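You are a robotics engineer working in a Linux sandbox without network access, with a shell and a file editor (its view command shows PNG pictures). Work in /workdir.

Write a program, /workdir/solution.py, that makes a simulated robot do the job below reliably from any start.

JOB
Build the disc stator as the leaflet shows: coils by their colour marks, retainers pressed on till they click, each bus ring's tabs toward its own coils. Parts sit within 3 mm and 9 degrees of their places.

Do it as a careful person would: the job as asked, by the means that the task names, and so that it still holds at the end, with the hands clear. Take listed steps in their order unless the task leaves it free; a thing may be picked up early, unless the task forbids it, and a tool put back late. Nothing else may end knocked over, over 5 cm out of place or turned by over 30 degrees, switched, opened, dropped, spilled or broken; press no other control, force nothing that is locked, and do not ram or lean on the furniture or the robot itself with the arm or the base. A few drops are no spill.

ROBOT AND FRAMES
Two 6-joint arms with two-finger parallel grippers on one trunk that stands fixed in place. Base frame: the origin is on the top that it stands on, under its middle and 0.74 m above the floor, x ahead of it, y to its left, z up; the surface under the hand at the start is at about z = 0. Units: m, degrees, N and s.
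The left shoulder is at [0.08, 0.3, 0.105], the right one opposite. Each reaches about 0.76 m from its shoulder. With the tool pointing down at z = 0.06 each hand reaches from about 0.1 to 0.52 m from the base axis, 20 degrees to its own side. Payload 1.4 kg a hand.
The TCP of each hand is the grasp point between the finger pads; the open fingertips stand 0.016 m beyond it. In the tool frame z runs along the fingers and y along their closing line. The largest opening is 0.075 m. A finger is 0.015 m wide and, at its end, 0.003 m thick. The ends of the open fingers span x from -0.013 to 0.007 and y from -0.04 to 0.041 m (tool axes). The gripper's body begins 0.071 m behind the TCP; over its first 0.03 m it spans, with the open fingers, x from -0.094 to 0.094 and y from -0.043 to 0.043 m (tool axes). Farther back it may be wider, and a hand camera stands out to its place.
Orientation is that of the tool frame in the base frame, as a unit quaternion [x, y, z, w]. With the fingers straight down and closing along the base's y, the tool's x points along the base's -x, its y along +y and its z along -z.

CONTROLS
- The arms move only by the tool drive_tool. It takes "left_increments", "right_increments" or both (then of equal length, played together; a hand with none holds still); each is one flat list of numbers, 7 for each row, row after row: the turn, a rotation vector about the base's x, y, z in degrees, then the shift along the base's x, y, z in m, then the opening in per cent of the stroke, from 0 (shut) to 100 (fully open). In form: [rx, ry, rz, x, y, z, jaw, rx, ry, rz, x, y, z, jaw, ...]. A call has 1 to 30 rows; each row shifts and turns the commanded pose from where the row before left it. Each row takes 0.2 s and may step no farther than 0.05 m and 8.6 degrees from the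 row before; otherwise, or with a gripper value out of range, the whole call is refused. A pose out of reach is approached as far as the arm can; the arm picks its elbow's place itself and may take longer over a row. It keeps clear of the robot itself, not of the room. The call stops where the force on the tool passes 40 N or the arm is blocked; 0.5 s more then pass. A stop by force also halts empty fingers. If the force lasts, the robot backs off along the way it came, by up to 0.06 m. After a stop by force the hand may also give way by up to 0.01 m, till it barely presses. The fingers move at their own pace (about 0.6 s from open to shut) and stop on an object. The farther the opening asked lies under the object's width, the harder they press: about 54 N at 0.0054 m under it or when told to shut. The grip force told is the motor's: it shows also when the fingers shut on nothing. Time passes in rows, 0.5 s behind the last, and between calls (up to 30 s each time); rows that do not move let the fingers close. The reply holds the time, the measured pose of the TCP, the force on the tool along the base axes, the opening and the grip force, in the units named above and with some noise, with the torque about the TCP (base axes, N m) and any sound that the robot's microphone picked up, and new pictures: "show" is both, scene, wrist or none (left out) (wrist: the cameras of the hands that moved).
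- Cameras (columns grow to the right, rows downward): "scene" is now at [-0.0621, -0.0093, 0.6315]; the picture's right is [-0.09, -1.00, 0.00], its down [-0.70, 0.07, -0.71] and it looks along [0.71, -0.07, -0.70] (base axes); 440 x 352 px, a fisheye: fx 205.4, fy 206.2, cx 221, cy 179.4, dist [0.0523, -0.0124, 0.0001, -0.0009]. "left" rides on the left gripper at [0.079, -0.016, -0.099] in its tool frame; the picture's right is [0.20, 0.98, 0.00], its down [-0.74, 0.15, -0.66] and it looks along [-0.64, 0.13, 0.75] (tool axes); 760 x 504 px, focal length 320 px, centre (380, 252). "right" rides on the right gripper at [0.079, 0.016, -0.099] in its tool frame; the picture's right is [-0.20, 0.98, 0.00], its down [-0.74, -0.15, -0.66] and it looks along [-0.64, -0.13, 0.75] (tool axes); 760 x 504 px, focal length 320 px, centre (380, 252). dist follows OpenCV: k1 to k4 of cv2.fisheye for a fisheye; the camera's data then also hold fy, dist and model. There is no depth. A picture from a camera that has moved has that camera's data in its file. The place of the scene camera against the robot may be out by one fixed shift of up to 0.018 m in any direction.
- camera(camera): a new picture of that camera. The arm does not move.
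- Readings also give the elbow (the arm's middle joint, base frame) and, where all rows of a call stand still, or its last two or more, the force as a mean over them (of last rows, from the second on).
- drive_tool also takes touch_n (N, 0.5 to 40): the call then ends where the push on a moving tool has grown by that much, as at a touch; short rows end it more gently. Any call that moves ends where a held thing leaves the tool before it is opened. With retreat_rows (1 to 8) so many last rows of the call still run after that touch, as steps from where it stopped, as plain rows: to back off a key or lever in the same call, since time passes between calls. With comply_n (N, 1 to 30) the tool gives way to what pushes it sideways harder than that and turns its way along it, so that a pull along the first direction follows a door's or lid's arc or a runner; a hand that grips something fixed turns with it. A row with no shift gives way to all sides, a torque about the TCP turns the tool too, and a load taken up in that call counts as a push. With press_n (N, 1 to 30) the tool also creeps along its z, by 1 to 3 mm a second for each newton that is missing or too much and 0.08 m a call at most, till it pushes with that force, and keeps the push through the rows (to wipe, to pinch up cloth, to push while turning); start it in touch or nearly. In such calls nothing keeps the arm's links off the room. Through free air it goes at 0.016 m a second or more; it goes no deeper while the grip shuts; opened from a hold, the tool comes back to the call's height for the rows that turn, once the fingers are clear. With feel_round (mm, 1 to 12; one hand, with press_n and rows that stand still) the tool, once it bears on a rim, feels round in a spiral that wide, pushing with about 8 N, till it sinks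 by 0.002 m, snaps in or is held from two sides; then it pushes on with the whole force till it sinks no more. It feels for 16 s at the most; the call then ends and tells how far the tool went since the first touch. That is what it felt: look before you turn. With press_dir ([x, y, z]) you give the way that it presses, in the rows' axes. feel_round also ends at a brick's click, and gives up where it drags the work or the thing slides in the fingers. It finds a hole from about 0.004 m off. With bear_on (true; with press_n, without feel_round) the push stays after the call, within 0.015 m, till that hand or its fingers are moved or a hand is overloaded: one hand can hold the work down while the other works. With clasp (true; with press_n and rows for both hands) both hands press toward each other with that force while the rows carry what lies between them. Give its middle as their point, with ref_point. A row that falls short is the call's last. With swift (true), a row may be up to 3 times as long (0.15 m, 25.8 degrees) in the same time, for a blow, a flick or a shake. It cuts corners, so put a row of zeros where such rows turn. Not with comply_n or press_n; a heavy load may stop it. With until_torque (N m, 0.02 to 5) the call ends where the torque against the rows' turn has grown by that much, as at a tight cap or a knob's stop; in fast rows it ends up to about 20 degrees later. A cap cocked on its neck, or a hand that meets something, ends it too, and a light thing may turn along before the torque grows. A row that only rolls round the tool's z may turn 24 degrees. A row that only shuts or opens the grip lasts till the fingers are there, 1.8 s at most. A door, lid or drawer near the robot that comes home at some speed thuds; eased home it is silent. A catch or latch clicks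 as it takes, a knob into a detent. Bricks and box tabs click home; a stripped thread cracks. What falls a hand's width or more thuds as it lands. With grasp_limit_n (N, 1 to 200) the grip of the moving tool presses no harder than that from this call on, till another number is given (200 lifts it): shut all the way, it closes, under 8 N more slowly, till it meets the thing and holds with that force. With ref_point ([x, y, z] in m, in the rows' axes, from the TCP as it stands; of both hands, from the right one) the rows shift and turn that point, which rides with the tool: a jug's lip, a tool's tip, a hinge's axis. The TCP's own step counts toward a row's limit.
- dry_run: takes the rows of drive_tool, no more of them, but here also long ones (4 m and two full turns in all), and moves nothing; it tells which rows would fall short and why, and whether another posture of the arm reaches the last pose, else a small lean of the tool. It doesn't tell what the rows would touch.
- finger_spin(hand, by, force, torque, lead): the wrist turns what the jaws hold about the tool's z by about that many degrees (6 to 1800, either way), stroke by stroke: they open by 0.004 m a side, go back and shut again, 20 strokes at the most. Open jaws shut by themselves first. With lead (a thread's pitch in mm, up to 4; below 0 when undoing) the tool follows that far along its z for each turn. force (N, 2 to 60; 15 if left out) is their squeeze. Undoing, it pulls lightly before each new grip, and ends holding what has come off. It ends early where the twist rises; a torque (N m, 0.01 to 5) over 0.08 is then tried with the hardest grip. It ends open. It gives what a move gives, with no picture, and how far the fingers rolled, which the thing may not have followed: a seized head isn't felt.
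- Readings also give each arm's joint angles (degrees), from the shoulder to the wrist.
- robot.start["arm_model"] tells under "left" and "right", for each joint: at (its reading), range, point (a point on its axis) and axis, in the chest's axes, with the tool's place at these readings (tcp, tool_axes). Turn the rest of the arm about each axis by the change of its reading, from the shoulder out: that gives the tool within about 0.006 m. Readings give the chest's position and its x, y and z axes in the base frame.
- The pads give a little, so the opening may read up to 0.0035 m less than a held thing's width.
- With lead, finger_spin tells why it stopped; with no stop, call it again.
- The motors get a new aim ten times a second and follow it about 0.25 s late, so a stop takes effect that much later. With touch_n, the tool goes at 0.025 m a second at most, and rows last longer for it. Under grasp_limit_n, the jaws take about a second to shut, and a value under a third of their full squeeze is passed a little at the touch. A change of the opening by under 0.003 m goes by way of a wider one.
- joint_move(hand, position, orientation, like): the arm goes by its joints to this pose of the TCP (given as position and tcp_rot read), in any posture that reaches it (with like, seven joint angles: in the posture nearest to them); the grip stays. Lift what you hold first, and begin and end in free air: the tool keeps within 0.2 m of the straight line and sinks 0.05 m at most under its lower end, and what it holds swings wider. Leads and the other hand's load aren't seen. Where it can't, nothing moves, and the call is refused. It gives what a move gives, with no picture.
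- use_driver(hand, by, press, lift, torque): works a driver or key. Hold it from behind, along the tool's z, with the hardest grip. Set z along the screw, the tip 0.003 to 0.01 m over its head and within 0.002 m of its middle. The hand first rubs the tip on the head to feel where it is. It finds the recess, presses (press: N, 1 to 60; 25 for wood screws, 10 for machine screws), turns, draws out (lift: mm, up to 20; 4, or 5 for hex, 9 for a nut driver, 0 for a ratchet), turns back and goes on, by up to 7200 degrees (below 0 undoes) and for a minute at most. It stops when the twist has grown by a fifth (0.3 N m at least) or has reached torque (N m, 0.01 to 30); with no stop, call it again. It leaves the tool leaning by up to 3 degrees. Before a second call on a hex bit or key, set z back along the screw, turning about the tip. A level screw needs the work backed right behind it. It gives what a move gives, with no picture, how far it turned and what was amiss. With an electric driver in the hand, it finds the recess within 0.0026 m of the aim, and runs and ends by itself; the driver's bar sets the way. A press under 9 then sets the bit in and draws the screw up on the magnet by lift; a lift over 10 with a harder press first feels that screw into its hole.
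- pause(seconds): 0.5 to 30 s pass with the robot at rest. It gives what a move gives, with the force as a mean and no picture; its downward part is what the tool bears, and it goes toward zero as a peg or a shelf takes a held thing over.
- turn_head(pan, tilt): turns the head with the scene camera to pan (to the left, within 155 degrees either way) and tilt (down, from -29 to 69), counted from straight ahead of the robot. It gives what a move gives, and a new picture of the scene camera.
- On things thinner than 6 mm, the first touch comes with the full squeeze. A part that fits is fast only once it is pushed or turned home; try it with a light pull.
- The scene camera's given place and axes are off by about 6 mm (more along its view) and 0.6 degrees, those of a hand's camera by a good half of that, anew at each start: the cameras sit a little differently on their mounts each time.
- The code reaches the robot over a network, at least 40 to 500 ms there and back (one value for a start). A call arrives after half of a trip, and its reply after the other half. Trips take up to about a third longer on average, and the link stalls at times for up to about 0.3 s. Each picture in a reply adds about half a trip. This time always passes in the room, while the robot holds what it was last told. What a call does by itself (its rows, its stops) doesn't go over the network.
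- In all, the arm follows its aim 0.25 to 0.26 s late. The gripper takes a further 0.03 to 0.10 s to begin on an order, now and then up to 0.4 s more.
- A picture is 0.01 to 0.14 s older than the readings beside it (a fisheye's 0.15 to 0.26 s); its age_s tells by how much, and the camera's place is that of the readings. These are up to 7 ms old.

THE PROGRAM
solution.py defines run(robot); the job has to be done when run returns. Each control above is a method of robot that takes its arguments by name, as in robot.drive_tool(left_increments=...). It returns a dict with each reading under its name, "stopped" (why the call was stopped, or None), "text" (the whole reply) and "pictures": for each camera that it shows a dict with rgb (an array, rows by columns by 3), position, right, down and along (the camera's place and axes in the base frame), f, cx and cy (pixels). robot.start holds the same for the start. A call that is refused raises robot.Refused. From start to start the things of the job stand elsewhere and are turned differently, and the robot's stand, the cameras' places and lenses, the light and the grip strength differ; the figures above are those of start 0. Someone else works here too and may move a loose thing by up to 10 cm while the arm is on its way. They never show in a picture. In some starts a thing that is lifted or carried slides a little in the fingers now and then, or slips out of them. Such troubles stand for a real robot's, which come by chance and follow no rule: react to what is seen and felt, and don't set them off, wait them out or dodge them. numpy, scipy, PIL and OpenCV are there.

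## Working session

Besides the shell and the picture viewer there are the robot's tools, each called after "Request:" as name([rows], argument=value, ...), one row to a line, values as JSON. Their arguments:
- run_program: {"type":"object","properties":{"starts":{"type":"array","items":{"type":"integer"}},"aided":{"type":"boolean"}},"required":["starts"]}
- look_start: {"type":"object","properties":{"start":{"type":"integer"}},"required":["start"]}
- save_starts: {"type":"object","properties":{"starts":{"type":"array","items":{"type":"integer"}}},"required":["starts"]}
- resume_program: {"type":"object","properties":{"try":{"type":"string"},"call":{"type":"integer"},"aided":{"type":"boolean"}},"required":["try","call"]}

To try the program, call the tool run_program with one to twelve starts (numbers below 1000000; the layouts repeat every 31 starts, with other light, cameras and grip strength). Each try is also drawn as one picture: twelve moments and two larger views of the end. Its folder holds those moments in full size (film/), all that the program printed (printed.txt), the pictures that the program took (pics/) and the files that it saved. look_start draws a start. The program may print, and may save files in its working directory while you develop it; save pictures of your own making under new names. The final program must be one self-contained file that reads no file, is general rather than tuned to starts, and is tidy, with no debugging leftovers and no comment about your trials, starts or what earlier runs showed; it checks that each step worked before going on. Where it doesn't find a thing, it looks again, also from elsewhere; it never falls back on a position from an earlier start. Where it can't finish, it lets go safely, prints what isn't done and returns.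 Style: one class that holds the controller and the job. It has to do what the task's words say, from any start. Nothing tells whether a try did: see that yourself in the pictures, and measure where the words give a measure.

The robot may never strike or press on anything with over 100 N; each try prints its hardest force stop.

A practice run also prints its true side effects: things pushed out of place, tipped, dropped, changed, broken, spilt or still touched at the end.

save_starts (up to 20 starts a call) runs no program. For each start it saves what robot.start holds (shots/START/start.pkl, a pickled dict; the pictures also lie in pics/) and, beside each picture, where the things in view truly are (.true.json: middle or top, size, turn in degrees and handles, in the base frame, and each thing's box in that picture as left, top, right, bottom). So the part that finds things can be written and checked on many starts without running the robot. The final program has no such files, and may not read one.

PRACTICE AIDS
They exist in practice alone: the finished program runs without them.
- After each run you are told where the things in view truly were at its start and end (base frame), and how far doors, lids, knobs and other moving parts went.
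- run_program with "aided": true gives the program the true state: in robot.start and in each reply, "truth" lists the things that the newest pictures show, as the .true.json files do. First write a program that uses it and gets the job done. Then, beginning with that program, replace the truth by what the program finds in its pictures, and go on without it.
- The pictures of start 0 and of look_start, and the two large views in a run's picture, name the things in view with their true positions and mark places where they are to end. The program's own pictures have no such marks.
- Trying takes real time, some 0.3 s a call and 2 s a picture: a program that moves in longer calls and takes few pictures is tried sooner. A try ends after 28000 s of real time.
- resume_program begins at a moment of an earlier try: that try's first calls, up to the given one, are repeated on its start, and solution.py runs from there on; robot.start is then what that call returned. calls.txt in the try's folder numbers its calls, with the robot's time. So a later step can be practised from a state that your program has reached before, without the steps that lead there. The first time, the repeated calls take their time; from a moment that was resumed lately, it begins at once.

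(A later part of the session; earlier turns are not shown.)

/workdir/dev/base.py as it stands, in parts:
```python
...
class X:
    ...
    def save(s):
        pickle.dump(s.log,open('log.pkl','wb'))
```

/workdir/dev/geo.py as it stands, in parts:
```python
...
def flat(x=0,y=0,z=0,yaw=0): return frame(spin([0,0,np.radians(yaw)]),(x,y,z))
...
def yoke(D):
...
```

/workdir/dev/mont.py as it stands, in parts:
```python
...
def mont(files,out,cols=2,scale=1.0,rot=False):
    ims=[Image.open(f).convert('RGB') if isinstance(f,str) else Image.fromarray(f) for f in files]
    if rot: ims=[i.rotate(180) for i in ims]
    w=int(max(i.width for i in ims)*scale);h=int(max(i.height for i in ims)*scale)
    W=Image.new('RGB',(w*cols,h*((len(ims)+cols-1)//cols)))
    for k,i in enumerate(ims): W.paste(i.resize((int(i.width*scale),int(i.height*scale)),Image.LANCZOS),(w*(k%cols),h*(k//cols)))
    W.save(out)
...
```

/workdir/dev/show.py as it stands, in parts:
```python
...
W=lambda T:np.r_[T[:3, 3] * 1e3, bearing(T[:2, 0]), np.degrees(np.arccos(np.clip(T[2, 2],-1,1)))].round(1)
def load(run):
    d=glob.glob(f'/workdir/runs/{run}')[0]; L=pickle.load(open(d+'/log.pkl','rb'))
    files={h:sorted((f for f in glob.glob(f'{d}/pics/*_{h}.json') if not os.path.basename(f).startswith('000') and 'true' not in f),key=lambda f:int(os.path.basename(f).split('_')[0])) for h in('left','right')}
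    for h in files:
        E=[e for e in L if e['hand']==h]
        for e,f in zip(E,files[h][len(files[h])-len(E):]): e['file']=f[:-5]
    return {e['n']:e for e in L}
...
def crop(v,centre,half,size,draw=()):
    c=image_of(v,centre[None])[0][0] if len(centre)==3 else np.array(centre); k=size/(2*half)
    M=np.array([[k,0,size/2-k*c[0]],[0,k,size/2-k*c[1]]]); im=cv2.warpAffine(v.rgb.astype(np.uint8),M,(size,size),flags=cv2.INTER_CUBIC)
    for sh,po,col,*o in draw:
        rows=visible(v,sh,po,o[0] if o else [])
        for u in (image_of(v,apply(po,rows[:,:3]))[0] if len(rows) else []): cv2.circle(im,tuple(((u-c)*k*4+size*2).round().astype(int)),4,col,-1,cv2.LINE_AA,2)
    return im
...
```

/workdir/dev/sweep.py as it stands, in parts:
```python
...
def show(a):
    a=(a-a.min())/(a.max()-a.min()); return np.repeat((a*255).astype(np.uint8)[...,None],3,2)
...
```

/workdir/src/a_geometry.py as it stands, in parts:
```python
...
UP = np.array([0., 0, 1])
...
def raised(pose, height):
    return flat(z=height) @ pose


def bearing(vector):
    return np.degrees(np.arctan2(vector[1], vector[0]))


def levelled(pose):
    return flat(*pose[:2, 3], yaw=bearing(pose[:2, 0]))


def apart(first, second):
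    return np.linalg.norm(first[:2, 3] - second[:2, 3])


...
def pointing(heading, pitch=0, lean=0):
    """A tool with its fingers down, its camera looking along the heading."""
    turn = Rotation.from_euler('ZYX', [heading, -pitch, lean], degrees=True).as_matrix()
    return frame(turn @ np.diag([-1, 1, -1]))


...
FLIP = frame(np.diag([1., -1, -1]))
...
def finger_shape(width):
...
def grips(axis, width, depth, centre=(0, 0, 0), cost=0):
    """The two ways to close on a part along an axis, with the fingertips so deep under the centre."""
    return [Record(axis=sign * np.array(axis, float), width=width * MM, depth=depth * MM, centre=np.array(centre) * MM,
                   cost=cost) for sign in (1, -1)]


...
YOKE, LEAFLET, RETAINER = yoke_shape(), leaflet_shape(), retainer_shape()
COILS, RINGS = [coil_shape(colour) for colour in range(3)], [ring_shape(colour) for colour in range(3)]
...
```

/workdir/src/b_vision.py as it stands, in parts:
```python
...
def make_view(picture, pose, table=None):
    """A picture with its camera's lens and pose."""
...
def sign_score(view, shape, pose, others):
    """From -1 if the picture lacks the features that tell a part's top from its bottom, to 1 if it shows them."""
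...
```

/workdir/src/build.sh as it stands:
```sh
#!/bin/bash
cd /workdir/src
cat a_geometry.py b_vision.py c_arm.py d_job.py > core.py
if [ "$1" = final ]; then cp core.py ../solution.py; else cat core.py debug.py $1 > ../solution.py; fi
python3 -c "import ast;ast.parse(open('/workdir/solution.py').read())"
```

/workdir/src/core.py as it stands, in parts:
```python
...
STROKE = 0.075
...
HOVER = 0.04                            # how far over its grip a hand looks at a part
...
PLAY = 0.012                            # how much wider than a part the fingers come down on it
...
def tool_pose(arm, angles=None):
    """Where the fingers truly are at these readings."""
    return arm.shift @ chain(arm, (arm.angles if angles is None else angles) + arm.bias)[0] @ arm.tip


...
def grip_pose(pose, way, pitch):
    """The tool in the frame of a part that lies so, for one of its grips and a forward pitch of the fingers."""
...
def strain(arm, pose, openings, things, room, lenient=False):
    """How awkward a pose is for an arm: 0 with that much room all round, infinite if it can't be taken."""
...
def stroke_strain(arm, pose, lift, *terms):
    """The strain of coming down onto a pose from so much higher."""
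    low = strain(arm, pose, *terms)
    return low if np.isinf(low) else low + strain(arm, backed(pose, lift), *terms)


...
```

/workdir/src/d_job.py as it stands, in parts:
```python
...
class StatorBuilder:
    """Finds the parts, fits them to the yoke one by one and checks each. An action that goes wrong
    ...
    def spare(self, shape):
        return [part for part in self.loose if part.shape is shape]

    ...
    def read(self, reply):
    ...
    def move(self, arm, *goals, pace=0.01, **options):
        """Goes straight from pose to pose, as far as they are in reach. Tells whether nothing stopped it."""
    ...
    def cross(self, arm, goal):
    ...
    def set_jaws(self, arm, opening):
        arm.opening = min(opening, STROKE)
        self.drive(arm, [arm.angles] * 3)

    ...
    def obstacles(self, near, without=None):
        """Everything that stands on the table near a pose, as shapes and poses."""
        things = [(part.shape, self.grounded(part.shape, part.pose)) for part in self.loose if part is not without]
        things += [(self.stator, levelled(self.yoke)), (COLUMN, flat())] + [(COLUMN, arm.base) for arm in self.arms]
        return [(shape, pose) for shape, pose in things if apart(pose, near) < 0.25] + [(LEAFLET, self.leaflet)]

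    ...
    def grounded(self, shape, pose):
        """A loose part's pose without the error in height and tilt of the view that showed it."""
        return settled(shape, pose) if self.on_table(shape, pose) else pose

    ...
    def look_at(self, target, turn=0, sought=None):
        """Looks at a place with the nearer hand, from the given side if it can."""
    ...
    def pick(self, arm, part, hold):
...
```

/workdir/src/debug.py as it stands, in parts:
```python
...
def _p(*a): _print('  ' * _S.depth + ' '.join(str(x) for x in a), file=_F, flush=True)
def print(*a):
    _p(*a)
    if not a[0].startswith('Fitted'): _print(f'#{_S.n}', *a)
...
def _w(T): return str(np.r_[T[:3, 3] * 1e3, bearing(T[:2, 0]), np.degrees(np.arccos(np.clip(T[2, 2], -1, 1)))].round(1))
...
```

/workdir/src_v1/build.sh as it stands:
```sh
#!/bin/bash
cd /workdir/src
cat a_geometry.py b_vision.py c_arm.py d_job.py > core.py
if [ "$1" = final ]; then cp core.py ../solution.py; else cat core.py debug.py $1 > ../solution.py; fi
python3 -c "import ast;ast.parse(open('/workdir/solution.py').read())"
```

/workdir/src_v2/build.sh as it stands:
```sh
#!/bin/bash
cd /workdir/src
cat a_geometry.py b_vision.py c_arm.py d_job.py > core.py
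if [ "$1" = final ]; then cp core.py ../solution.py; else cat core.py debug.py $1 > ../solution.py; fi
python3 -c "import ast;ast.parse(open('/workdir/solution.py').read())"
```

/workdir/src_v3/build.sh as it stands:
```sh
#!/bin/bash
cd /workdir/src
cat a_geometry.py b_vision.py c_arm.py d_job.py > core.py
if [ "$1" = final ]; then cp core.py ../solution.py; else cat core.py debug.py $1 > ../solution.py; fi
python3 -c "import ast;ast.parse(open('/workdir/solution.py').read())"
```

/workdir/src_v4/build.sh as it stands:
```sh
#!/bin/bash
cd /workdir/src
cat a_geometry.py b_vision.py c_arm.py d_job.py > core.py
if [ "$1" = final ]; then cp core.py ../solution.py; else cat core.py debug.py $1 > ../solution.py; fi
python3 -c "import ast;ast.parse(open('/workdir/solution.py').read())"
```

View /workdir/runs/024_start54/film.png

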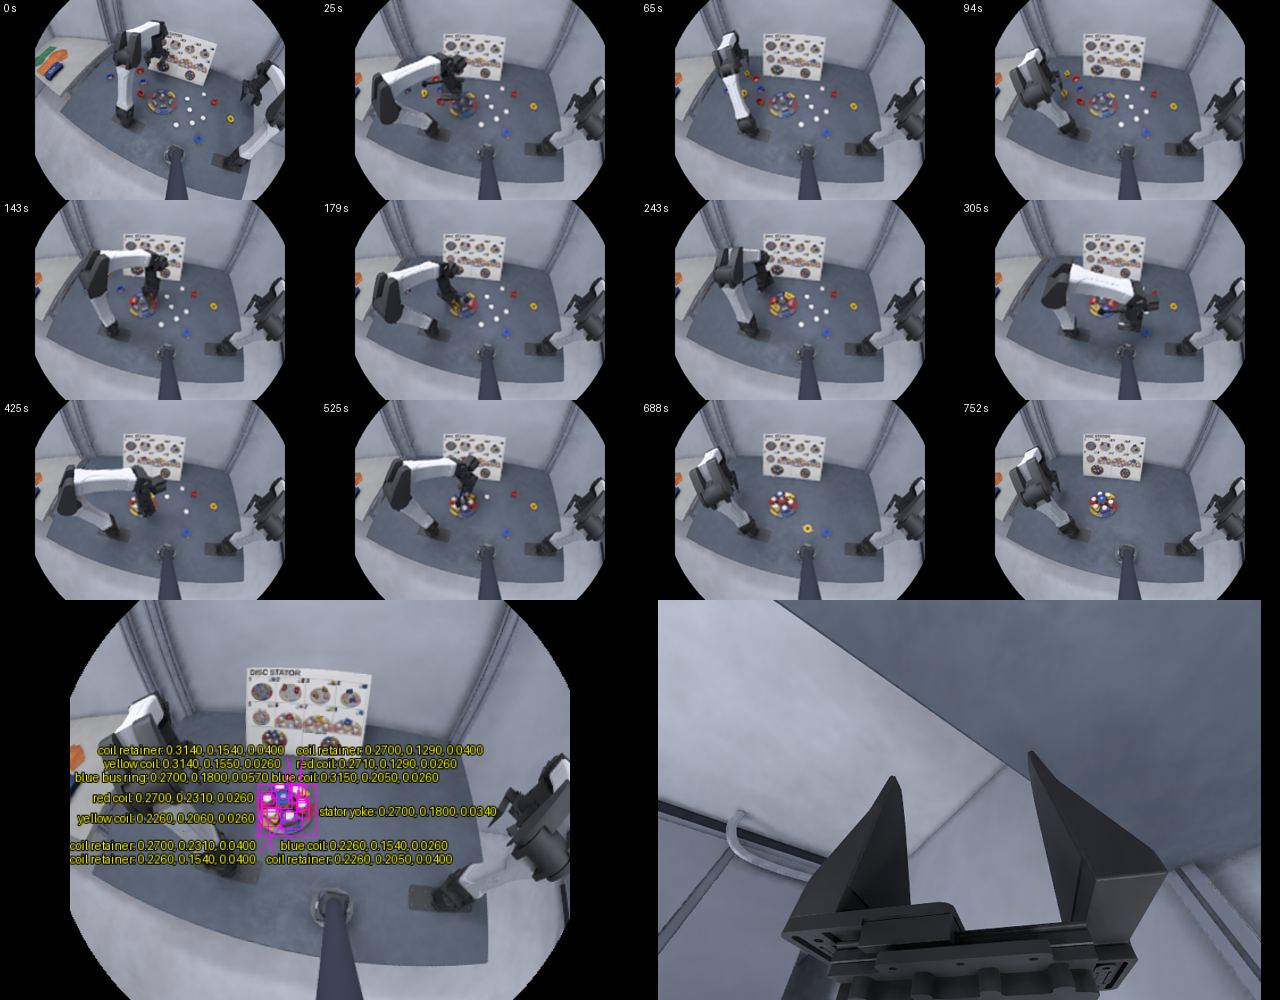

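```bash
cd /workdir; sed -n 286,294p runs/024_start54/calls.txt | cut -c1-160; cat dev/show.py; cat > solution.py <<'E'
import pickle
def run(robot):
    pickle.dump(robot.start, open('start.pkl', 'wb'))
    print(list(robot.start['pictures']))
E
```

```text
286 432.3 s dry_run
287 435.4 s drive_tool
288 435.6 s camera
289 437.4 s drive_tool
290 439.7 s drive_tool
291 439.9 s camera
292 442.3 s dry_run
293 448.1 s drive_tool
294 448.3 s camera
import sys,pickle,json,glob,os,time
exec(open('/workdir/src/core.py').read())
sys.path.insert(0,'/workdir/dev'); from mont import mont
from PIL import Image
np.set_printoptions(suppress=True,linewidth=200,precision=2)
SH={x.name:x for x in COILS+RINGS+[RETAINER,LUMP]}; SH['yoke']=YOKE; SH['leaflet']=LEAFLET
W=lambda T:np.r_[T[:3, 3] * 1e3, bearing(T[:2, 0]), np.degrees(np.arccos(np.clip(T[2, 2],-1,1)))].round(1)
def load(run):
    d=glob.glob(f'/workdir/runs/{run}')[0]; L=pickle.load(open(d+'/log.pkl','rb'))
    files={h:sorted((f for f in glob.glob(f'{d}/pics/*_{h}.json') if not os.path.basename(f).startswith('000') and 'true' not in f),key=lambda f:int(os.path.basename(f).split('_')[0])) for h in('left','right')}
    for h in files:
        E=[e for e in L if e['hand']==h]
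        for e,f in zip(E,files[h][len(files[h])-len(E):]): e['file']=f[:-5]
    return {e['n']:e for e in L}
def view_of(e):
    j=json.load(open(e['file']+'.json')); j['rgb']=np.array(Image.open(e['file']+'.png').convert('RGB'))
    return make_view(j,e['pose'],e['table'])
def stator_of(e): return joined([(YOKE,flat())]+[(SH[a],p) for a,p in e['fitted']])
def crop(v,centre,half,size,draw=()):
    c=image_of(v,centre[None])[0][0] if len(centre)==3 else np.array(centre); k=size/(2*half)
    M=np.array([[k,0,size/2-k*c[0]],[0,k,size/2-k*c[1]]]); im=cv2.warpAffine(v.rgb.astype(np.uint8),M,(size,size),flags=cv2.INTER_CUBIC)
    for sh,po,col,*o in draw:
        rows=visible(v,sh,po,o[0] if o else [])
        for u in (image_of(v,apply(po,rows[:,:3]))[0] if len(rows) else []): cv2.circle(im,tuple(((u-c)*k*4+size*2).round().astype(int)),4,col,-1,cv2.LINE_AA,2)
    return im
if __name__=='__main__':
    L=load(sys.argv[1]); half=int(sys.argv[2]); out=[]
    for n in sys.argv[3:]:
        plain=n.endswith('p'); e=L[int(n.strip('p'))]; v=view_of(e); F=[(finger_shape(e['width']),e['tool'])]
        best={}
        for a,p,q,s,c in e['log']:
            k=(a,)+tuple((q[:2,3]/0.03).round()) if a!='yoke' else (a,)
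            if a!='leaflet' and (k not in best or s>best[k][1]): best[k]=(q,s,c)
        print(n,[(k[0],round(s,2),c) for k,(q,s,c) in best.items() if s>.4])
        dr=[] if plain else [(stator_of(e) if k[0]=='yoke' else SH[k[0]],q,(0,255,0) if s>.62 else (255,0,255),F) for k,(q,s,c) in best.items() if s>.4]
        if half: im=crop(v,apply(e['tool'],np.array([0,0,0.02])),half,400,dr)
        else: im=crop(v,(380,380),380,640,dr)[:425]
        cv2.putText(im,n,(5,20),0,.7,(255,255,255),2); out.append(im)
    mont(out,'/workdir/view/a.png',min(len(out),2 if not half else 3 if len(out) in(5,6,9) else 4))
```

Request:
resume_program(try="024_start54", call=291)

```text
start 54: the program ran to its end; ended at 436 s after 0 calls; force stops 0; side effects: none; picture: runs/025_start54/film.png
truly, at the start (base frame, m): red coil middle [0.258, 0.32, 0.016], turned 166.0 degrees; yellow coil middle [0.295, 0.453, 0.016], turned 130.0 degrees; blue coil middle [0.298, 0.615, 0.016], turned 47.0 degrees; blue coil middle [0.349, 0.357, 0.016], turned -145.0 degrees; red coil middle [0.438, 0.431, 0.016], turned 38.0 degrees; yellow coil middle [0.477, 0.525, 0.016], turned -44.0 degrees; red bus ring middle [0.405, -0.131, 0.004], turned -28.0 degrees; yellow bus ring middle [0.33, -0.262, 0.004], turned 37.0 degrees; blue bus ring middle [0.132, -0.093, 0.004], turned -155.0 degrees; coil retainer middle [0.157, 0.048, 0.006], turned 75.0 degrees; coil retainer middle [0.205, -0.031, 0.006], turned -155.0 degrees; coil retainer middle [0.278, 0.007, 0.006], turned -45.0 degrees; coil retainer middle [0.26, -0.084, 0.006], turned -172.0 degrees; coil retainer middle [0.347, 0.043, 0.006], turned -4.0 degrees; coil retainer middle [0.429, -0.05, 0.006],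 turned 92.0 degrees; stator yoke middle [0.27, 0.18, 0.034], turned -90.0 degrees
truly, at the end (base frame, m): red coil middle [0.271, 0.231, 0.026], turned 90.0 degrees; yellow coil middle [0.226, 0.206, 0.026], turned 150.0 degrees; blue coil middle [0.315, 0.205, 0.026], turned 31.0 degrees; blue coil middle [0.225, 0.154, 0.026], turned -150.0 degrees; red coil middle [0.271, 0.129, 0.026], turned -90.0 degrees; yellow coil middle [0.315, 0.154, 0.026], turned -29.0 degrees; red bus ring middle [0.405, -0.131, 0.004], turned -28.0 degrees; yellow bus ring middle [0.33, -0.262, 0.004], turned 37.0 degrees; blue bus ring middle [0.132, -0.093, 0.004], turned -155.0 degrees; coil retainer middle [0.27, 0.231, 0.04], turned -106.0 degrees; coil retainer middle [0.226, 0.206, 0.04], turned -99.0 degrees; coil retainer middle [0.226, 0.155, 0.04], turned -107.0 degrees; coil retainer middle [0.26, -0.084, 0.006], turned -172.0 degrees; coil retainer middle [0.347, 0.043, 0.006], turned -4.0 degrees; coil retainer middle [0.429, -0.05, 0.006], turned 92.0 degrees; stator yoke middle [0.27, 0.18, 0.034], turned -90.0 degrees
['left']
```

```bash
cd /workdir; (cd src; ./build.sh); ls runs/025_start54 runs/025_start54/pics | head -20; cat > /tmp/v1.py <<'E'
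exec(open('/workdir/dev/show.py').read().split("if __name__")[0])
L={e['n']:e for e in pickle.load(open('/workdir/runs/024_start54/log.pkl','rb'))}
e=L[291]; st=pickle.load(open('/workdir/runs/025_start54/start.pkl','rb'))
v=make_view(st['pictures']['left'],e['pose'],e['table'])
F=[(finger_shape(e['width']),e['tool'])]
p=[p for a,p in e['after'] if a=='retainer' and abs(p[0,3]-.347)<.01][0]
print(W(p), sign_score(v,RETAINER,p,F), sign_score(v,RETAINER,p@FLIP,F))
mont([crop(v,(380,380),380,640)[:425], crop(v,p[:3,3],50,425)],'/workdir/view/a.png',2) if 0 else None
a=crop(v,(380,380),380,640)[:425]; b=crop(v,p[:3,3],50,425)
Image.fromarray(np.hstack([a,b])).save('/workdir/view/a.png')
E
python3 /tmp/v1.py
```

```text
runs/025_start54:
calls.txt
film
film.png
pics
printed.txt
solution.py
start.pkl

runs/025_start54/pics:
331_left.json
331_left.png
[346.8  41.7   5.4  -6.6 178.1] 0.3146038055419922 0
```

View /workdir/view/a.png

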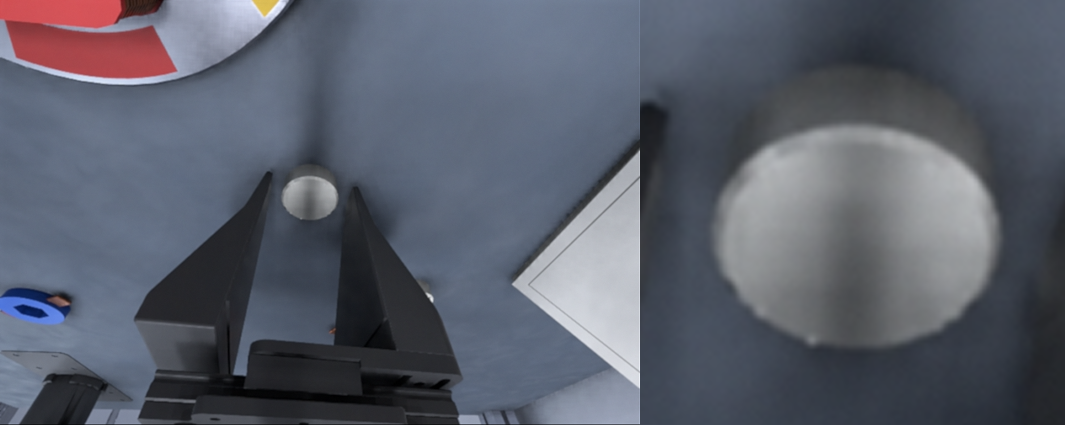

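```bash
cd /workdir; for d in runs/*; do n=$(ls $d/pics 2>/dev/null | wc -l); [ $n -gt 0 ] && echo $d $n; done; ls pics | head; ls view | head -30; ls shots/0 shots/0/pics; grep -l "retainer\[.* 17[0-9]\.[0-9]\]\|retainer\[.* [89][0-9]\.[0-9]\]" runs/*/dbg.txt; cat src/exp_b.py src/exp_e.py; ls dev
```

```text
runs/002_start1 1
runs/025_start54 2
a.png
a0.png
a3.png
a7.png
b.png
b0.png
b3.png
b7.png
shots/0:
pics
start.pkl

shots/0/pics:
000_left.json
000_left.png
000_left.true.json
000_right.json
000_right.png
000_right.true.json
000_scene.json
000_scene.png
000_scene.true.json
runs/017_start12/dbg.txt
runs/017_start13/dbg.txt
runs/017_start2/dbg.txt
runs/018_start10/dbg.txt
runs/024_start54/dbg.txt

def _build(self):
    self.prepare()
    rng = np.random.default_rng(int(abs(self.yoke[0, 3]) * 1e6))
    spots = []
    for shape, seats in [self.steps[0], self.steps[0], self.steps[1], self.steps[1], self.steps[2], self.steps[2], self.steps[3], self.steps[3], self.steps[3], self.steps[3], self.steps[4]]:
        try:
            parts = [p for p in self.loose if p.shape is shape and all(apart(p.pose, s) > 0.06 for s in spots)]
            opts = [(h.cost, arm, p, h) for p in parts for arm in self.arms if apart(p.pose, arm.base) < 0.5 for h in self.holds(arm, shape, levelled(p.pose), p)[:1]]
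            if not opts: continue
            _, arm, part, hold = min(opts, key=lambda o: o[0])
            place = levelled(part.pose)
            self.pick(arm, part, hold)
            for _ in range(30):
                goal = flat(*place[:2, 3], 0.1) @ pointing(bearing(-tool_pose(arm)[:2, 0]), rng.uniform(-50, 50), rng.uniform(-50, 50))
                if solve(arm, goal, arm.angles) is not None and goal[2, 2] > -0.75: break
            self.move(arm, raised(tool_pose(arm), 0.03)); self.move(arm, goal, pace=0.03)
            arm.held = None; self.set_jaws(arm, STROKE)
            spots.append(place); _p('DROP', shape.name, _w(place))
            for turn, pitch in ((0, 0), (70, 10), (-70, 20)):
                pose = self.viewpoint(arm, place, turn, 0, pitch)
                if pose is not None: self.travel(arm, pose); self.snap(arm); _p('VIEW', _S.n)
        except RuntimeError as e:
            _p('ERR', e); arm.held = None; self.set_jaws(arm, STROKE)
    for arm in self.arms: self.park(arm)
StatorBuilder.build = _build

def run(robot):
    import pickle
    job = StatorBuilder(robot); rng = np.random.default_rng(1); out = []
    for arm in job.arms: job.park(arm)
    n = 0
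    while n < 900:
        arm = job.arms[n % 2]
        r, a = rng.uniform(0.07, 0.24), rng.uniform(-150, 130)
        place = arm.base @ flat(yaw=a * arm.side) @ flat(r, z=rng.choice([0.02, 0.06, 0.11]))
        pose = flat(*place[:3, 3]) @ pointing(a * arm.side + rng.uniform(-125, 125), rng.choice(PITCHES))
        angles = solve(arm, pose)
        if angles is None or place[0, 3] < 0.03: continue
        n += 1
        path = route(arm, angles)
        knots = [arm.angles]
        for q in path: knots += list(np.linspace(knots[-1], q, 2 + int(np.abs(q - knots[-1]).max() / 0.05))[1:])
        pick = np.unique(np.linspace(0, len(knots) - 1, 29).round().astype(int))[1:]
        rows, at = [], chain(arm, arm.angles)[0]
        for p in (chain(arm, knots[i])[0] for i in pick):
            turn = Rotation.from_matrix(p[:3, :3] @ at[:3, :3].T).as_rotvec(degrees=True).round(1)
            shift = (p[:3, 3] - at[:3, 3]).round(4)
            at = frame(spin(np.radians(turn)) @ at[:3, :3], at[:3, 3] + shift)
            rows.append([*turn, *shift, 100])
        try: text = robot.dry_run(**{f'{arm.name}_increments': np.ravel(rows).tolist()})['text']
        except robot.Refused as e: text = 'REFUSED ' + str(e)
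        out.append((arm.name, pose, [knots[i] for i in pick], text))
    pickle.dump((out, robot.start['arm_model']), open('map.pkl', 'wb'))
    for o in out[:12]: _print(o[3][:400])
X0.pkl
ba.py
ba2.py
ba3.py
base.py
fing.py
fing2.py
full.py
geo.py
kin.pkl
kin.py
kin2.py
lay.py
leaf.py
mont.py
near.py
p1.txt
p2.txt
plan.txt
reach.py
show.py
sweep.py
sweep2.py
t_body.py
t_body2.py
t_cam.py
t_col.py
t_comp.py
t_comp2.py
t_id.py
t_id2.py
t_plan.py
t_ret.py
t_route.py
t_scene.py
t_vis.py
v3.py
vis0.py
yk.pkl
yk.py
```

```bash
cd /workdir; for r in 017_start12 017_start13 017_start2 018_start10; do echo == $r; grep -n "retainer\[.* 17[0-9]\.[0-9]\]\|retainer\[.* [89][0-9]\.[0-9]\]" runs/$r/dbg.txt | cut -c1-200 | head -8; done; cat dev/t_ret.py | head -40; grep -l DROP runs/*/printed.txt runs/*/dbg.txt
```

```text
== 017_start12
49:    #51 notice cpu 1.9 +retainer[561.  363.   13.2  91.2  89.2]
78:    #90 notice cpu 0.8 -retainer[559.6 363.4  13.8  82.   90.7]
== 017_start13
42:    #43 notice cpu 0.8 -unknown thing[526.3 369.9  16.    0.    0. ] +retainer[526.3 370.7  14.5 169.7  90.4]
138:    #156 notice cpu 0.8 +retainer[525.3 371.5  13.4 174.2  89.4]
156:    #175 notice cpu 0.6 -retainer[525.3 371.5  13.4 174.2  89.4]
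== 017_start2
417:    #479 notice cpu 0.6 +retainer[ -85.6 -168.6   14.7   14.8   90.9]
== 018_start10
142:    #157 notice cpu 0.1 +retainer[462.7  68.8   2.6   3.  179.5]
import sys; sys.path.insert(0,'/workdir/dev')
from show import *
L=load('014_start21'); out=[]
def mk(a,b):
    rows=[edges(lifted(polygon(14-a,72),12-a),1,WHITE,facing=-1,sharp=.65),edges(lifted(polygon(14-b,72),b),1,WHITE,facing=1,sharp=.65)]
    r=Record(**vars(RETAINER)); r.edges=np.vstack(rows); return r
for n,k in ((110,0),(112,0),(121,0),(143,3),(145,3),(154,3),(165,0),(165,3),(207,0),(207,3),(214,0),(214,3)):
    e=L[n]; v=view_of(e); F=[(finger_shape(e['width']),e['tool'])]
    if e['held'] and 'ring' in e['held'][0]: F.append((SH[e['held'][0]],e['tool']@e['held'][1]))
    y=[q for a,p,q,s,c in e['log'] if a=='yoke'][-1]; seat=y@flat(yaw=60*k)@flat(PIN_RADIUS*MM,z=TOOTH_TOP*MM); msg=''
    ray=seat[:3,3]-v.pose[:3,3]; ray/=np.linalg.norm(ray)
    for a,b in((0.05,0),(.25,0),(.25,.25),(.35,.35)):
        p=seat; S=mk(a,b)
        for i in range(4): f=fit(v,S,p,F,(2,2,2,.1,.1,3)); p=f.pose
        d=(p[:3,3]-seat[:3,3])*1e3; msg+=' | %d along %.1f '%(f.count,d@ray)+str((d-ray*(d@ray)).round(1))
    print(n,msg)
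    out.append(crop(v,seat[:3,3],55,400,[(S,seat,(0,255,0),F)]))
mont(out[:8],'/workdir/view/a.png',4)
runs/016_start0/dbg.txt
runs/016_start3/dbg.txt
runs/016_start7/dbg.txt
```

```bash
cd /workdir/src; cat > exp_f.py <<'E'

_prepare = StatorBuilder.prepare
def _tumble(self):
    _prepare(self)
    rng = np.random.default_rng(int(abs(self.yoke[0, 3]) * 1e6))
    spots = []
    for shape in (RETAINER, RETAINER, RETAINER, COILS[0], COILS[1], COILS[2]):
        try:
            opts = []
            for part, arm, way, p0 in product(self.spare(shape), self.arms, shape.grips[:2] if shape is not RETAINER else shape.grips, (43, -43, 34, -30)):
                if apart(part.pose, arm.base) > 0.45 or any(apart(part.pose, s) < 0.05 for s in spots) or part.pose[2, 2] < 0.9: continue
                pose = self.grounded(shape, part.pose); tool = grip_pose(pose, way, p0)
                c = stroke_strain(arm, pose @ tool, HOVER, [way.width + PLAY], self.obstacles(pose, part), 0.008)
                if c > 4: continue
                for p1 in (75, 65, 55, 45):
                    drop = flat(*pose[:2, 3], 0.075) @ pointing(bearing(np.cross((pose @ tool)[:3, 1], UP)), -np.sign(p0) * p1)
                    if strain(arm, drop, [STROKE], self.obstacles(pose, part), 0.008) < 6:
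                        opts.append((c / 4 - (abs(p0) + p1) / 10 + rng.uniform(0, 1), arm, part, Record(tool=tool, width=way.width, direct=True), drop, p0, p1)); break
            if not opts: _p('no option', shape.name); continue
            _, arm, part, hold, drop, p0, p1 = min(opts, key=lambda o: o[0])
            place = levelled(part.pose); self.missed = []
            self.pick(arm, part, hold)
            self.move(arm, raised(tool_pose(arm), 0.03)); self.move(arm, drop, pace=0.03)
            arm.held = None; self.set_jaws(arm, STROKE)
            spots.append(place); _p('DROP', shape.name, _w(place), p0, p1)
            for turn in (0, 70, -70):
                self.look_at(place, turn, shape)
            spots += [p.pose for p in self.spare(shape) if p.pose[2, 2] < 0.9]
        except RuntimeError as e:
            _p('ERR', e)
            for arm in self.arms:
                if arm.held: arm.held = None; self.set_jaws(arm, STROKE)
    _p('TUMBLED', *['\n    ' + p.shape.name + _w(p.pose) for p in self.loose])
StatorBuilder.prepare = _tumble
E
./build.sh exp_f.py
```

```text
(no output)
```

Request:
run_program(starts=[3,7,12,20], aided=true)

```text
start 3: the program ran to its end; ended at 1095 s after 515 calls; force stops 0; side effects: none; picture: runs/026_start3/film.png
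truly, at the start (base frame, m): red coil middle [0.313, 0.279, 0.016], turned 73.0 degrees; yellow coil middle [0.324, 0.415, 0.016], turned -52.0 degrees; blue coil middle [0.469, 0.191, 0.016], turned 92.0 degrees; red coil middle [0.446, 0.397, 0.016], turned 50.0 degrees; yellow coil middle [0.507, 0.471, 0.016], turned -116.0 degrees; red bus ring middle [0.394, -0.226, 0.004], turned -136.0 degrees; yellow bus ring middle [0.263, -0.39, 0.004], turned -26.0 degrees; blue bus ring middle [0.175, -0.23, 0.004], turned 97.0 degrees; coil retainer middle [0.18, -0.025, 0.006], turned 5.0 degrees; coil retainer middle [0.208, -0.14, 0.006], turned 127.0 degrees; coil retainer middle [0.249, -0.013, 0.006], turned -167.0 degrees; coil retainer middle [0.34, -0.07, 0.006], turned -123.0 degrees; coil retainer middle [0.396, -0.048, 0.006], turned 176.0 degrees; coil retainer middle [0.367, -0.152, 0.006], turned 95.0 degrees; stator yoke middle [0.32, 0.13, 0.034], turned -90.0 degrees; leaflet middle [0.645, 0.195, 0.133], turned -89.0 degrees
truly, at the end (base frame, m): red coil middle [0.321, 0.181, 0.026], turned 90.0 degrees; yellow coil middle [0.324, 0.415, 0.016], turned -52.0 degrees; blue coil middle [0.231, 0.468, 0.016], turned -71.0 degrees; blue coil middle [0.469, 0.191, 0.016], turned 92.0 degrees; red coil middle [0.17, 0.551, 0.016], turned 156.0 degrees; yellow coil middle [0.507, 0.471, 0.016], turned -116.0 degrees; red bus ring middle [0.394, -0.226, 0.004], turned -136.0 degrees; yellow bus ring middle [0.263, -0.39, 0.004], turned -26.0 degrees; blue bus ring middle [0.175, -0.23, 0.004], turned 97.0 degrees; coil retainer middle [0.18, -0.025, 0.006], turned 5.0 degrees; coil retainer middle [0.134, -0.097, 0.006], turned -8.0 degrees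; coil retainer middle [0.28, -0.023, 0.014], turned -111.0 degrees; coil retainer middle [0.34, -0.069, 0.006], turned -124.0 degrees; coil retainer middle [0.396, -0.048, 0.006], turned 176.0 degrees; coil retainer middle [0.334, -0.096, 0.006], turned 90.0 degrees; stator yoke middle [0.32, 0.13, 0.034], turned -90.0 degrees
#255 Planning afresh for a red coil: it slipped out of the fingers.
#514 Stopped: a red coil could not be fitted.
#515 Not fitted: red coil, yellow coil, yellow coil, blue coil, blue coil, retainer, retainer, retainer, retainer, retainer, retainer, red bus ring, yellow bus ring, blue bus ring
#515 cpu 199 real 876

start 7: the program ran to its end; ended at 1275 s after 771 calls; force stops 0; side effects: none; picture: runs/026_start7/film.png
truly, at the start (base frame, m): red coil middle [0.362, 0.365, 0.016], turned 157.0 degrees; yellow coil middle [0.197, 0.341, 0.016], turned -24.0 degrees; blue coil middle [0.229, 0.555, 0.016], turned -32.0 degrees; blue coil middle [0.455, 0.373, 0.016], turned -41.0 degrees; yellow coil middle [0.312, 0.448, 0.016], turned -98.0 degrees; red bus ring middle [0.401, -0.163, 0.004], turned -64.0 degrees; yellow bus ring middle [0.457, -0.3, 0.004], turned -162.0 degrees; blue bus ring middle [0.111, -0.173, 0.004], turned -58.0 degrees; coil retainer middle [0.22, 0.033, 0.006], turned 116.0 degrees; coil retainer middle [0.166, -0.088, 0.006], turned -97.0 degrees; coil retainer middle [0.441, 0.061, 0.006], turned 175.0 degrees; coil retainer middle [0.296, -0.013, 0.006], turned 147.0 degrees; coil retainer middle [0.348, 0.034, 0.006], turned -169.0 degrees; coil retainer middle [0.387, -0.079, 0.006], turned -122.0 degrees; stator yoke middle [0.32, 0.18, 0.034], turned -90.0 degrees; leaflet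 middle [0.641, 0.168, 0.133], turned -90.0 degrees
truly, at the end (base frame, m): red coil middle [0.321, 0.231, 0.026], turned 90.0 degrees; yellow coil middle [0.276, 0.205, 0.026], turned 150.0 degrees; blue coil middle [0.276, 0.155, 0.026], turned -150.0 degrees; blue coil middle [0.365, 0.205, 0.026], turned 30.0 degrees; red coil middle [0.321, 0.129, 0.026], turned -90.0 degrees; yellow coil middle [0.364, 0.155, 0.026], turned -30.0 degrees; red bus ring middle [0.32, 0.18, 0.041], turned 90.0 degrees; yellow bus ring middle [0.32, 0.18, 0.049], turned -29.0 degrees; blue bus ring middle [0.32, 0.18, 0.057], turned 30.0 degrees; coil retainer middle [0.364, 0.155, 0.04], turned 160.0 degrees; coil retainer middle [0.276, 0.206, 0.04], turned -31.0 degrees; coil retainer middle [0.276, 0.155, 0.04], turned 170.0 degrees; coil retainer middle [0.364, 0.206, 0.04], turned 128.0 degrees; coil retainer middle [0.32, 0.231, 0.04], turned 7.0 degrees; coil retainer middle [0.32, 0.129, 0.04], turned 87.0 degrees; stator yoke middle [0.32, 0.18, 0.034], turned -90.0 degrees
#355 Planning afresh for a retainer: it is no longer as it lay.
#455 Planning afresh for a retainer: it is no longer as it lay.
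#459 Planning afresh for a retainer: there is no room for the fingers.
#550 Planning afresh for a retainer: it is no longer as it lay.
#673 Planning afresh for a blue bus ring: the robot's own body is in the way.
#674 Planning afresh for a blue bus ring: the robot's own body is in the way.
#675 Planning afresh for a blue bus ring: the robot's own body is in the way.
#676 Planning afresh for a blue bus ring: the robot's own body is in the way.
#677 Planning afresh for a blue bus ring: the robot's own body is in the way.
#678 Planning afresh for a blue bus ring: the robot's own body is in the way.
#682 Planning afresh for a blue bus ring: the arm was held up on its way.
#683 Planning afresh for a blue bus ring: the robot's own body is in the way.
#684 Planning afresh for a blue bus ring: the robot's own body is in the way.
#700 Planning afresh for a blue bus ring: the fingers do not get around it.
#703 Planning afresh for a blue bus ring: the robot's own body is in the way.
#704 Planning afresh for a blue bus ring: the robot's own body is in the way.
#705 Planning afresh for a blue bus ring: the robot's own body is in the way.
#706 Planning afresh for a blue bus ring: the robot's own body is in the way.
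#709 Planning afresh for a blue bus ring: the arm was held up on its way.
#712 Planning afresh for a blue bus ring: the arm was held up on its way.
#727 Planning afresh for a blue bus ring: the fingers do not get around it.
#731 Planning afresh for a blue bus ring: the arm was held up on its way.
#771 The stator is built.
#771 cpu 128 real 1032

start 12: the program ran to its end; ended at 1213 s after 682 calls; force stops 2, the hardest at 45 N; side effects: none; picture: runs/026_start12/film.png
truly, at the start (base frame, m): red coil middle [0.154, 0.195, 0.016], turned 20.0 degrees; yellow coil middle [0.342, 0.285, 0.016], turned 85.0 degrees; blue coil middle [0.334, 0.519, 0.016], turned -140.0 degrees; blue coil middle [0.449, 0.322, 0.016], turned 0.0 degrees; red coil middle [0.385, 0.414, 0.016], turned 145.0 degrees; yellow coil middle [0.446, 0.502, 0.016], turned 6.0 degrees; red bus ring middle [0.616, -0.147, 0.004], turned 116.0 degrees; yellow bus ring middle [0.436, -0.247, 0.004], turned -173.0 degrees; blue bus ring middle [0.245, -0.223, 0.004], turned -18.0 degrees; coil retainer middle [0.169, 0.066, 0.006], turned 67.0 degrees; coil retainer middle [0.264, -0.147, 0.006], turned -153.0 degrees; coil retainer middle [0.455, 0.108, 0.006], turned -43.0 degrees; coil retainer middle [0.299, -0.068, 0.006], turned 88.0 degrees; coil retainer middle [0.383, -0.033, 0.006], turned 49.0 degrees; coil retainer middle [0.438, -0.147, 0.006], turned 5.0 degrees; stator yoke middle [0.32, 0.13, 0.034], turned -90.0 degrees
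truly, at the end (base frame, m): red coil middle [0.32, 0.079, 0.026], turned -90.0 degrees; yellow coil middle [0.277, 0.156, 0.026], turned 150.0 degrees; blue coil middle [0.364, 0.156, 0.026], turned 30.0 degrees; blue coil middle [0.276, 0.104, 0.026], turned -150.0 degrees; red coil middle [0.321, 0.181, 0.026], turned 90.0 degrees; yellow coil middle [0.364, 0.104, 0.026], turned -30.0 degrees; red bus ring middle [0.32, 0.13, 0.041], turned -90.0 degrees; yellow bus ring middle [0.32, 0.13, 0.049], turned -30.0 degrees; blue bus ring middle [0.32, 0.13, 0.057], turned 30.0 degrees; coil retainer middle [0.32, 0.181, 0.04], turned -48.0 degrees; coil retainer middle [0.32, 0.079, 0.04], turned -155.0 degrees; coil retainer middle [0.276, 0.156, 0.04], turned 34.0 degrees; coil retainer middle [0.364, 0.156, 0.04], turned 158.0 degrees; coil retainer middle [0.276, 0.105, 0.04], turned 49.0 degrees; coil retainer middle [0.364, 0.105, 0.04], turned -175.0 degrees; stator yoke middle [0.32, 0.13, 0.034], turned -90.0 degrees
#311 Planning afresh for a retainer: it is no longer as it lay.
#413 Planning afresh for a retainer: it has shifted in the fingers.
#497 Planning afresh for a retainer: it is no longer as it lay.
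#500 Planning afresh for a retainer: it is no longer as it lay.
#515 Planning afresh for a retainer: the fingers do not get around it.
#582 Planning afresh for a red bus ring: it is no longer as it lay.
#682 The stator is built.
#682 cpu 95 real 950

start 20: the program ran to its end; ended at 1059 s after 626 calls; force stops 0; side effects: none; picture: runs/026_start20/film.png
truly, at the start (base frame, m): red coil middle [0.294, 0.319, 0.016], turned -110.0 degrees; blue coil middle [0.287, 0.585, 0.016], turned 83.0 degrees; blue coil middle [0.471, 0.311, 0.016], turned 166.0 degrees; red coil middle [0.391, 0.38, 0.016], turned -24.0 degrees; yellow coil middle [0.437, 0.461, 0.016], turned 87.0 degrees; red bus ring middle [0.495, -0.166, 0.004], turned -72.0 degrees; yellow bus ring middle [0.323, -0.307, 0.004], turned 167.0 degrees; blue bus ring middle [0.194, -0.22, 0.004], turned 6.0 degrees; coil retainer middle [0.163, -0.028, 0.006], turned -109.0 degrees; coil retainer middle [0.17, 0.057, 0.006], turned -112.0 degrees; coil retainer middle [0.319, 0.005, 0.006], turned -170.0 degrees; coil retainer middle [0.256, -0.029, 0.006], turned -157.0 degrees; coil retainer middle [0.38, -0.039, 0.006], turned 173.0 degrees; coil retainer middle [0.341, -0.131, 0.006], turned -88.0 degrees; stator yoke middle [0.32, 0.18, 0.034], turned -90.0 degrees; leaflet middle [0.64, 0.259, 0.133], turned -84.0 degrees
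truly, at the end (base frame, m): red coil middle [0.32, 0.232, 0.026], turned 90.0 degrees; yellow coil middle [0.276, 0.206, 0.026], turned 150.0 degrees; blue coil middle [0.365, 0.205, 0.026], turned 30.0 degrees; blue coil middle [0.276, 0.154, 0.026], turned -150.0 degrees; red coil middle [0.321, 0.129, 0.026], turned -90.0 degrees; yellow coil middle [0.365, 0.154, 0.026], turned -30.0 degrees; red bus ring middle [0.32, 0.18, 0.041], turned 90.0 degrees; yellow bus ring middle [0.32, 0.18, 0.049], turned -30.0 degrees; blue bus ring middle [0.32, 0.18, 0.057], turned -150.0 degrees; coil retainer middle [0.276, 0.154, 0.04], turned -169.0 degrees; coil retainer middle [0.32, 0.231, 0.04], turned 71.0 degrees; coil retainer middle [0.276, 0.205, 0.04], turned -145.0 degrees; coil retainer middle [0.32, 0.129, 0.04], turned -167.0 degrees; coil retainer middle [0.364, 0.154, 0.04], turned 78.0 degrees; coil retainer middle [0.364, 0.205, 0.04], turned -9.0 degrees; stator yoke middle [0.32, 0.18, 0.034], turned -90.0 degrees
#626 The stator is built.
#626 cpu 101 real 849
```

```bash
cd /workdir; grep -n -A22 "TUMBLED" runs/026_start3/dbg.txt | cut -c1-200; grep -n "choose\|spot\|Planning" runs/026_start3/dbg.txt | cut -c1-200 | head -60
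```

```text
78:TUMBLED 
79-    red coil[444.2 398.5  11.   49.3   0.8] 
80-    blue coil[231.5 471.1  12.9 -71.2  12.8] 
81-    yellow coil[ 508.7  472.6   14.3 -116.7    0.6] 
82-    yellow coil[326.6 415.4  13.5 -52.4   0.3] 
83-    red coil[314.8 279.2  13.6  72.9   0.7] 
84-    retainer[134.8 -97.9   4.    7.8 179.7] 
85-    yellow bus ring[ 260.7 -396.3    5.4  153.2    1.2] 
86-    red bus ring[ 393.1 -232.5    1.6   43.7    0.9] 
87-    blue coil[471.6 185.   10.9  91.4   0.7] 
88-    blue bus ring[ 176.9 -233.9    4.1   97.     0.9] 
89-    retainer[ 337.8 -101.2    3.6   -0.2    0.6] 
90-    retainer[183.9 -27.4   6.3 -11.5   0.9] 
91-    retainer[399.5 -52.8   4.3  -1.4   0. ] 
92-    retainer[344.1 -74.    3.3   1.7   0.4] 
93-    retainer[284.2 -26.9  12.5  65.5  91.6] 
94-    retainer[313.   58.8  25.4   2.2  69.2]
95-#132 t=268.4 choose left red coil [314.8 279.2  13.6  72.9   0.7] pitch -1 w 0.033 cost 1.0 cpu 0.0
96-  #136 refind [314.9 279.2  13.2  72.9   0.1] tool [312.2 279.1  67.2 163.  179.8] cpu 0.8
97-  #139 refind [314.9 279.8  12.7  73.1   0.4] tool [313.6 281.1  30.5 162.9 179.8] cpu 0.2
98-  #141 refind [315.  278.6  12.9  72.9   0.5] tool [313.8 280.1  27.4 162.6 179.4] cpu 0.3
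99-  #144 held [-0.02 -0.06  0.31 -0.15 -0.04 -0.01] 0.96 74 w 0.0324 
100-#144 insert left seat [51.2  0.  23.7  0.   0. ] held [  0.1   2.   14.2  89.9 179.7]
95:#132 t=268.4 choose left red coil [314.8 279.2  13.6  72.9   0.7] pitch -1 w 0.033 cost 1.0 cpu 0.0
110:#153 t=310.7 choose left red coil [446.4 395.5  14.3  49.5   0.7] pitch -0 w 0.033 cost 12.0 cpu 0.1
116:  spot [170.  550.   11.6 156.3   0. ] -> [170.  550.   11.6 156.3   0. ] pitch 0 cost 12.0 cpu 3.4
121:#172 t=355.9 choose left red coil [169.8 551.1  16.8 156.2   0.8] pitch 1 w 0.033 cost 24.0 cpu 0.1
129:  spot [170.  550.   11.6 156.5   0. ] -> [170.  550.   11.6 156.5   0. ] pitch 0 cost 24.0 cpu 5.0
132:#191 t=408.8 choose left red coil [169.8 549.2  16.8 156.4   0.8] pitch 1 w 0.033 cost 36.0 cpu 0.1
138:  spot [170.  550.   11.6 156.3   0. ] -> [170.  550.   11.6 156.3   0. ] pitch 0 cost 36.0 cpu 6.6
141:#208 t=447.0 choose left red coil [169.4 549.7  16.6 156.2   0.6] pitch 0 w 0.033 cost 48.0 cpu 0.1
146:  spot [170.  550.   11.6 156.1   0. ] -> [170.  550.   11.6 156.1   0. ] pitch -0 cost 48.0 cpu 6.2
149:#225 t=483.3 choose left red coil [169.7 550.4  16.5 156.1   0.4] pitch -0 w 0.033 cost 60.0 cpu 0.1
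155:  spot [170.  550.   11.6 156.4   0. ] -> [170.  550.   11.6 156.4   0. ] pitch 0 cost 60.0 cpu 6.1
158:#244 t=522.9 choose left red coil [169.  550.5  16.6 156.5   0.6] pitch 0 w 0.033 cost 72.0 cpu 0.1
163:  spot [170.  550.   11.6 156.3   0. ] -> [170.  550.   11.6 156.3   0. ] pitch 0 cost 72.0 cpu 6.1
164:Planning afresh for a red coil: it slipped out of the fingers.
167:#258 t=551.2 choose left red coil [168.  552.4  16.8 156.7   0.6] pitch -0 w 0.033 cost 72.0 cpu 0.1
173:  spot [170.  550.   11.6 156.2   0. ] -> [170.  550.   11.6 156.2   0. ] pitch 0 cost 72.0 cpu 5.9
176:#277 t=590.0 choose left red coil [169.2 550.8  16.9 156.2   0.8] pitch 1 w 0.033 cost 84.0 cpu 0.1
181:  spot [170.  550.   11.6 156.3   0. ] -> [170.  550.   11.6 156.3   0. ] pitch 0 cost 84.0 cpu 5.6
184:#294 t=627.0 choose left red coil [169.6 550.2  16.6 156.5   0.5] pitch 0 w 0.033 cost 96.0 cpu 0.1
189:  spot [170.  550.   11.6 156.3   0. ] -> [170.  550.   11.6 156.3   0. ] pitch 0 cost 96.0 cpu 5.7
192:#311 t=663.6 choose left red coil [168.6 550.7  16.6 156.1   0.4] pitch 0 w 0.033 cost 108.0 cpu 0.1
197:  spot [170.  550.   11.6 156.3   0. ] -> [170.  550.   11.6 156.3   0. ] pitch 0 cost 108.0 cpu 6.2
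200:#328 t=699.9 choose left red coil [169.1 549.3  16.6 156.3   0.5] pitch 0 w 0.033 cost 120.0 cpu 0.1
206:  spot [170.  550.   11.6 156.3   0. ] -> [170.  550.   11.6 156.3   0. ] pitch 0 cost 120.0 cpu 6.4
209:#347 t=739.5 choose left red coil [168.5 549.2  16.5 156.3   0.7] pitch 1 w 0.033 cost 132.0 cpu 0.1
215:  spot [170.  550.   11.6 156.4   0. ] -> [170.  550.   11.6 156.4   0. ] pitch 0 cost 132.0 cpu 5.9
218:#366 t=778.9 choose left red coil [168.8 549.7  16.7 156.4   0.8] pitch 0 w 0.033 cost 144.0 cpu 0.1
223:  spot [170.  550.   11.6 156.1   0. ] -> [170.  550.   11.6 156.1   0. ] pitch 0 cost 144.0 cpu 6.1
226:#383 t=816.3 choose left red coil [169.  550.9  16.6 156.6   0.4] pitch 0 w 0.033 cost 156.0 cpu 0.1
232:  spot [170.  550.   11.6 156.2   0. ] -> [170.  550.   11.6 156.2   0. ] pitch 0 cost 156.0 cpu 5.8
235:#402 t=855.1 choose left red coil [167.8 549.4  16.6 156.3   0.7] pitch 0 w 0.033 cost 168.0 cpu 0.1
241:  spot [170.  550.   11.6 156.4   0. ] -> [170.  550.   11.6 156.4   0. ] pitch 0 cost 168.0 cpu 5.8
244:#421 t=894.1 choose left red coil [169.5 550.2  16.4 156.2   0.7] pitch 0 w 0.033 cost 180.0 cpu 0.1
249:  spot [170.  550.   11.6 156.4   0. ] -> [170.  550.   11.6 156.4   0. ] pitch 0 cost 180.0 cpu 6.1
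252:#438 t=930.5 choose left red coil [169.  549.9  16.8 156.5   0.7] pitch 0 w 0.033 cost 192.0 cpu 0.1
258:  spot [170.  550.   11.6 156.6   0. ] -> [170.  550.   11.6 156.6   0. ] pitch 0 cost 192.0 cpu 6.4
261:#457 t=970.3 choose left red coil [169.2 549.6  16.7 156.4   0.7] pitch -0 w 0.033 cost 204.0 cpu 0.1
267:  spot [170.  550.   11.6 156.2   0. ] -> [170.  550.   11.6 156.2   0. ] pitch -0 cost 200.0 cpu 6.0
270:#476 t=1010.7 choose left red coil [168.1 551.2  16.6 156.    0.8] pitch 0 w 0.033 cost 216.0 cpu 0.1
276:  spot [170.  550.   11.6 156.4   0. ] -> [170.  550.   11.6 156.4   0. ] pitch 0 cost 200.0 cpu 5.9
279:#495 t=1050.5 choose left red coil [168.8 550.6  16.4 156.4   0.6] pitch 0 w 0.033 cost 228.0 cpu 0.1
285:  spot [170.  550.   11.6 156.4   0. ] -> [170.  550.   11.6 156.4   0. ] pitch -0 cost 200.0 cpu 6.0
```

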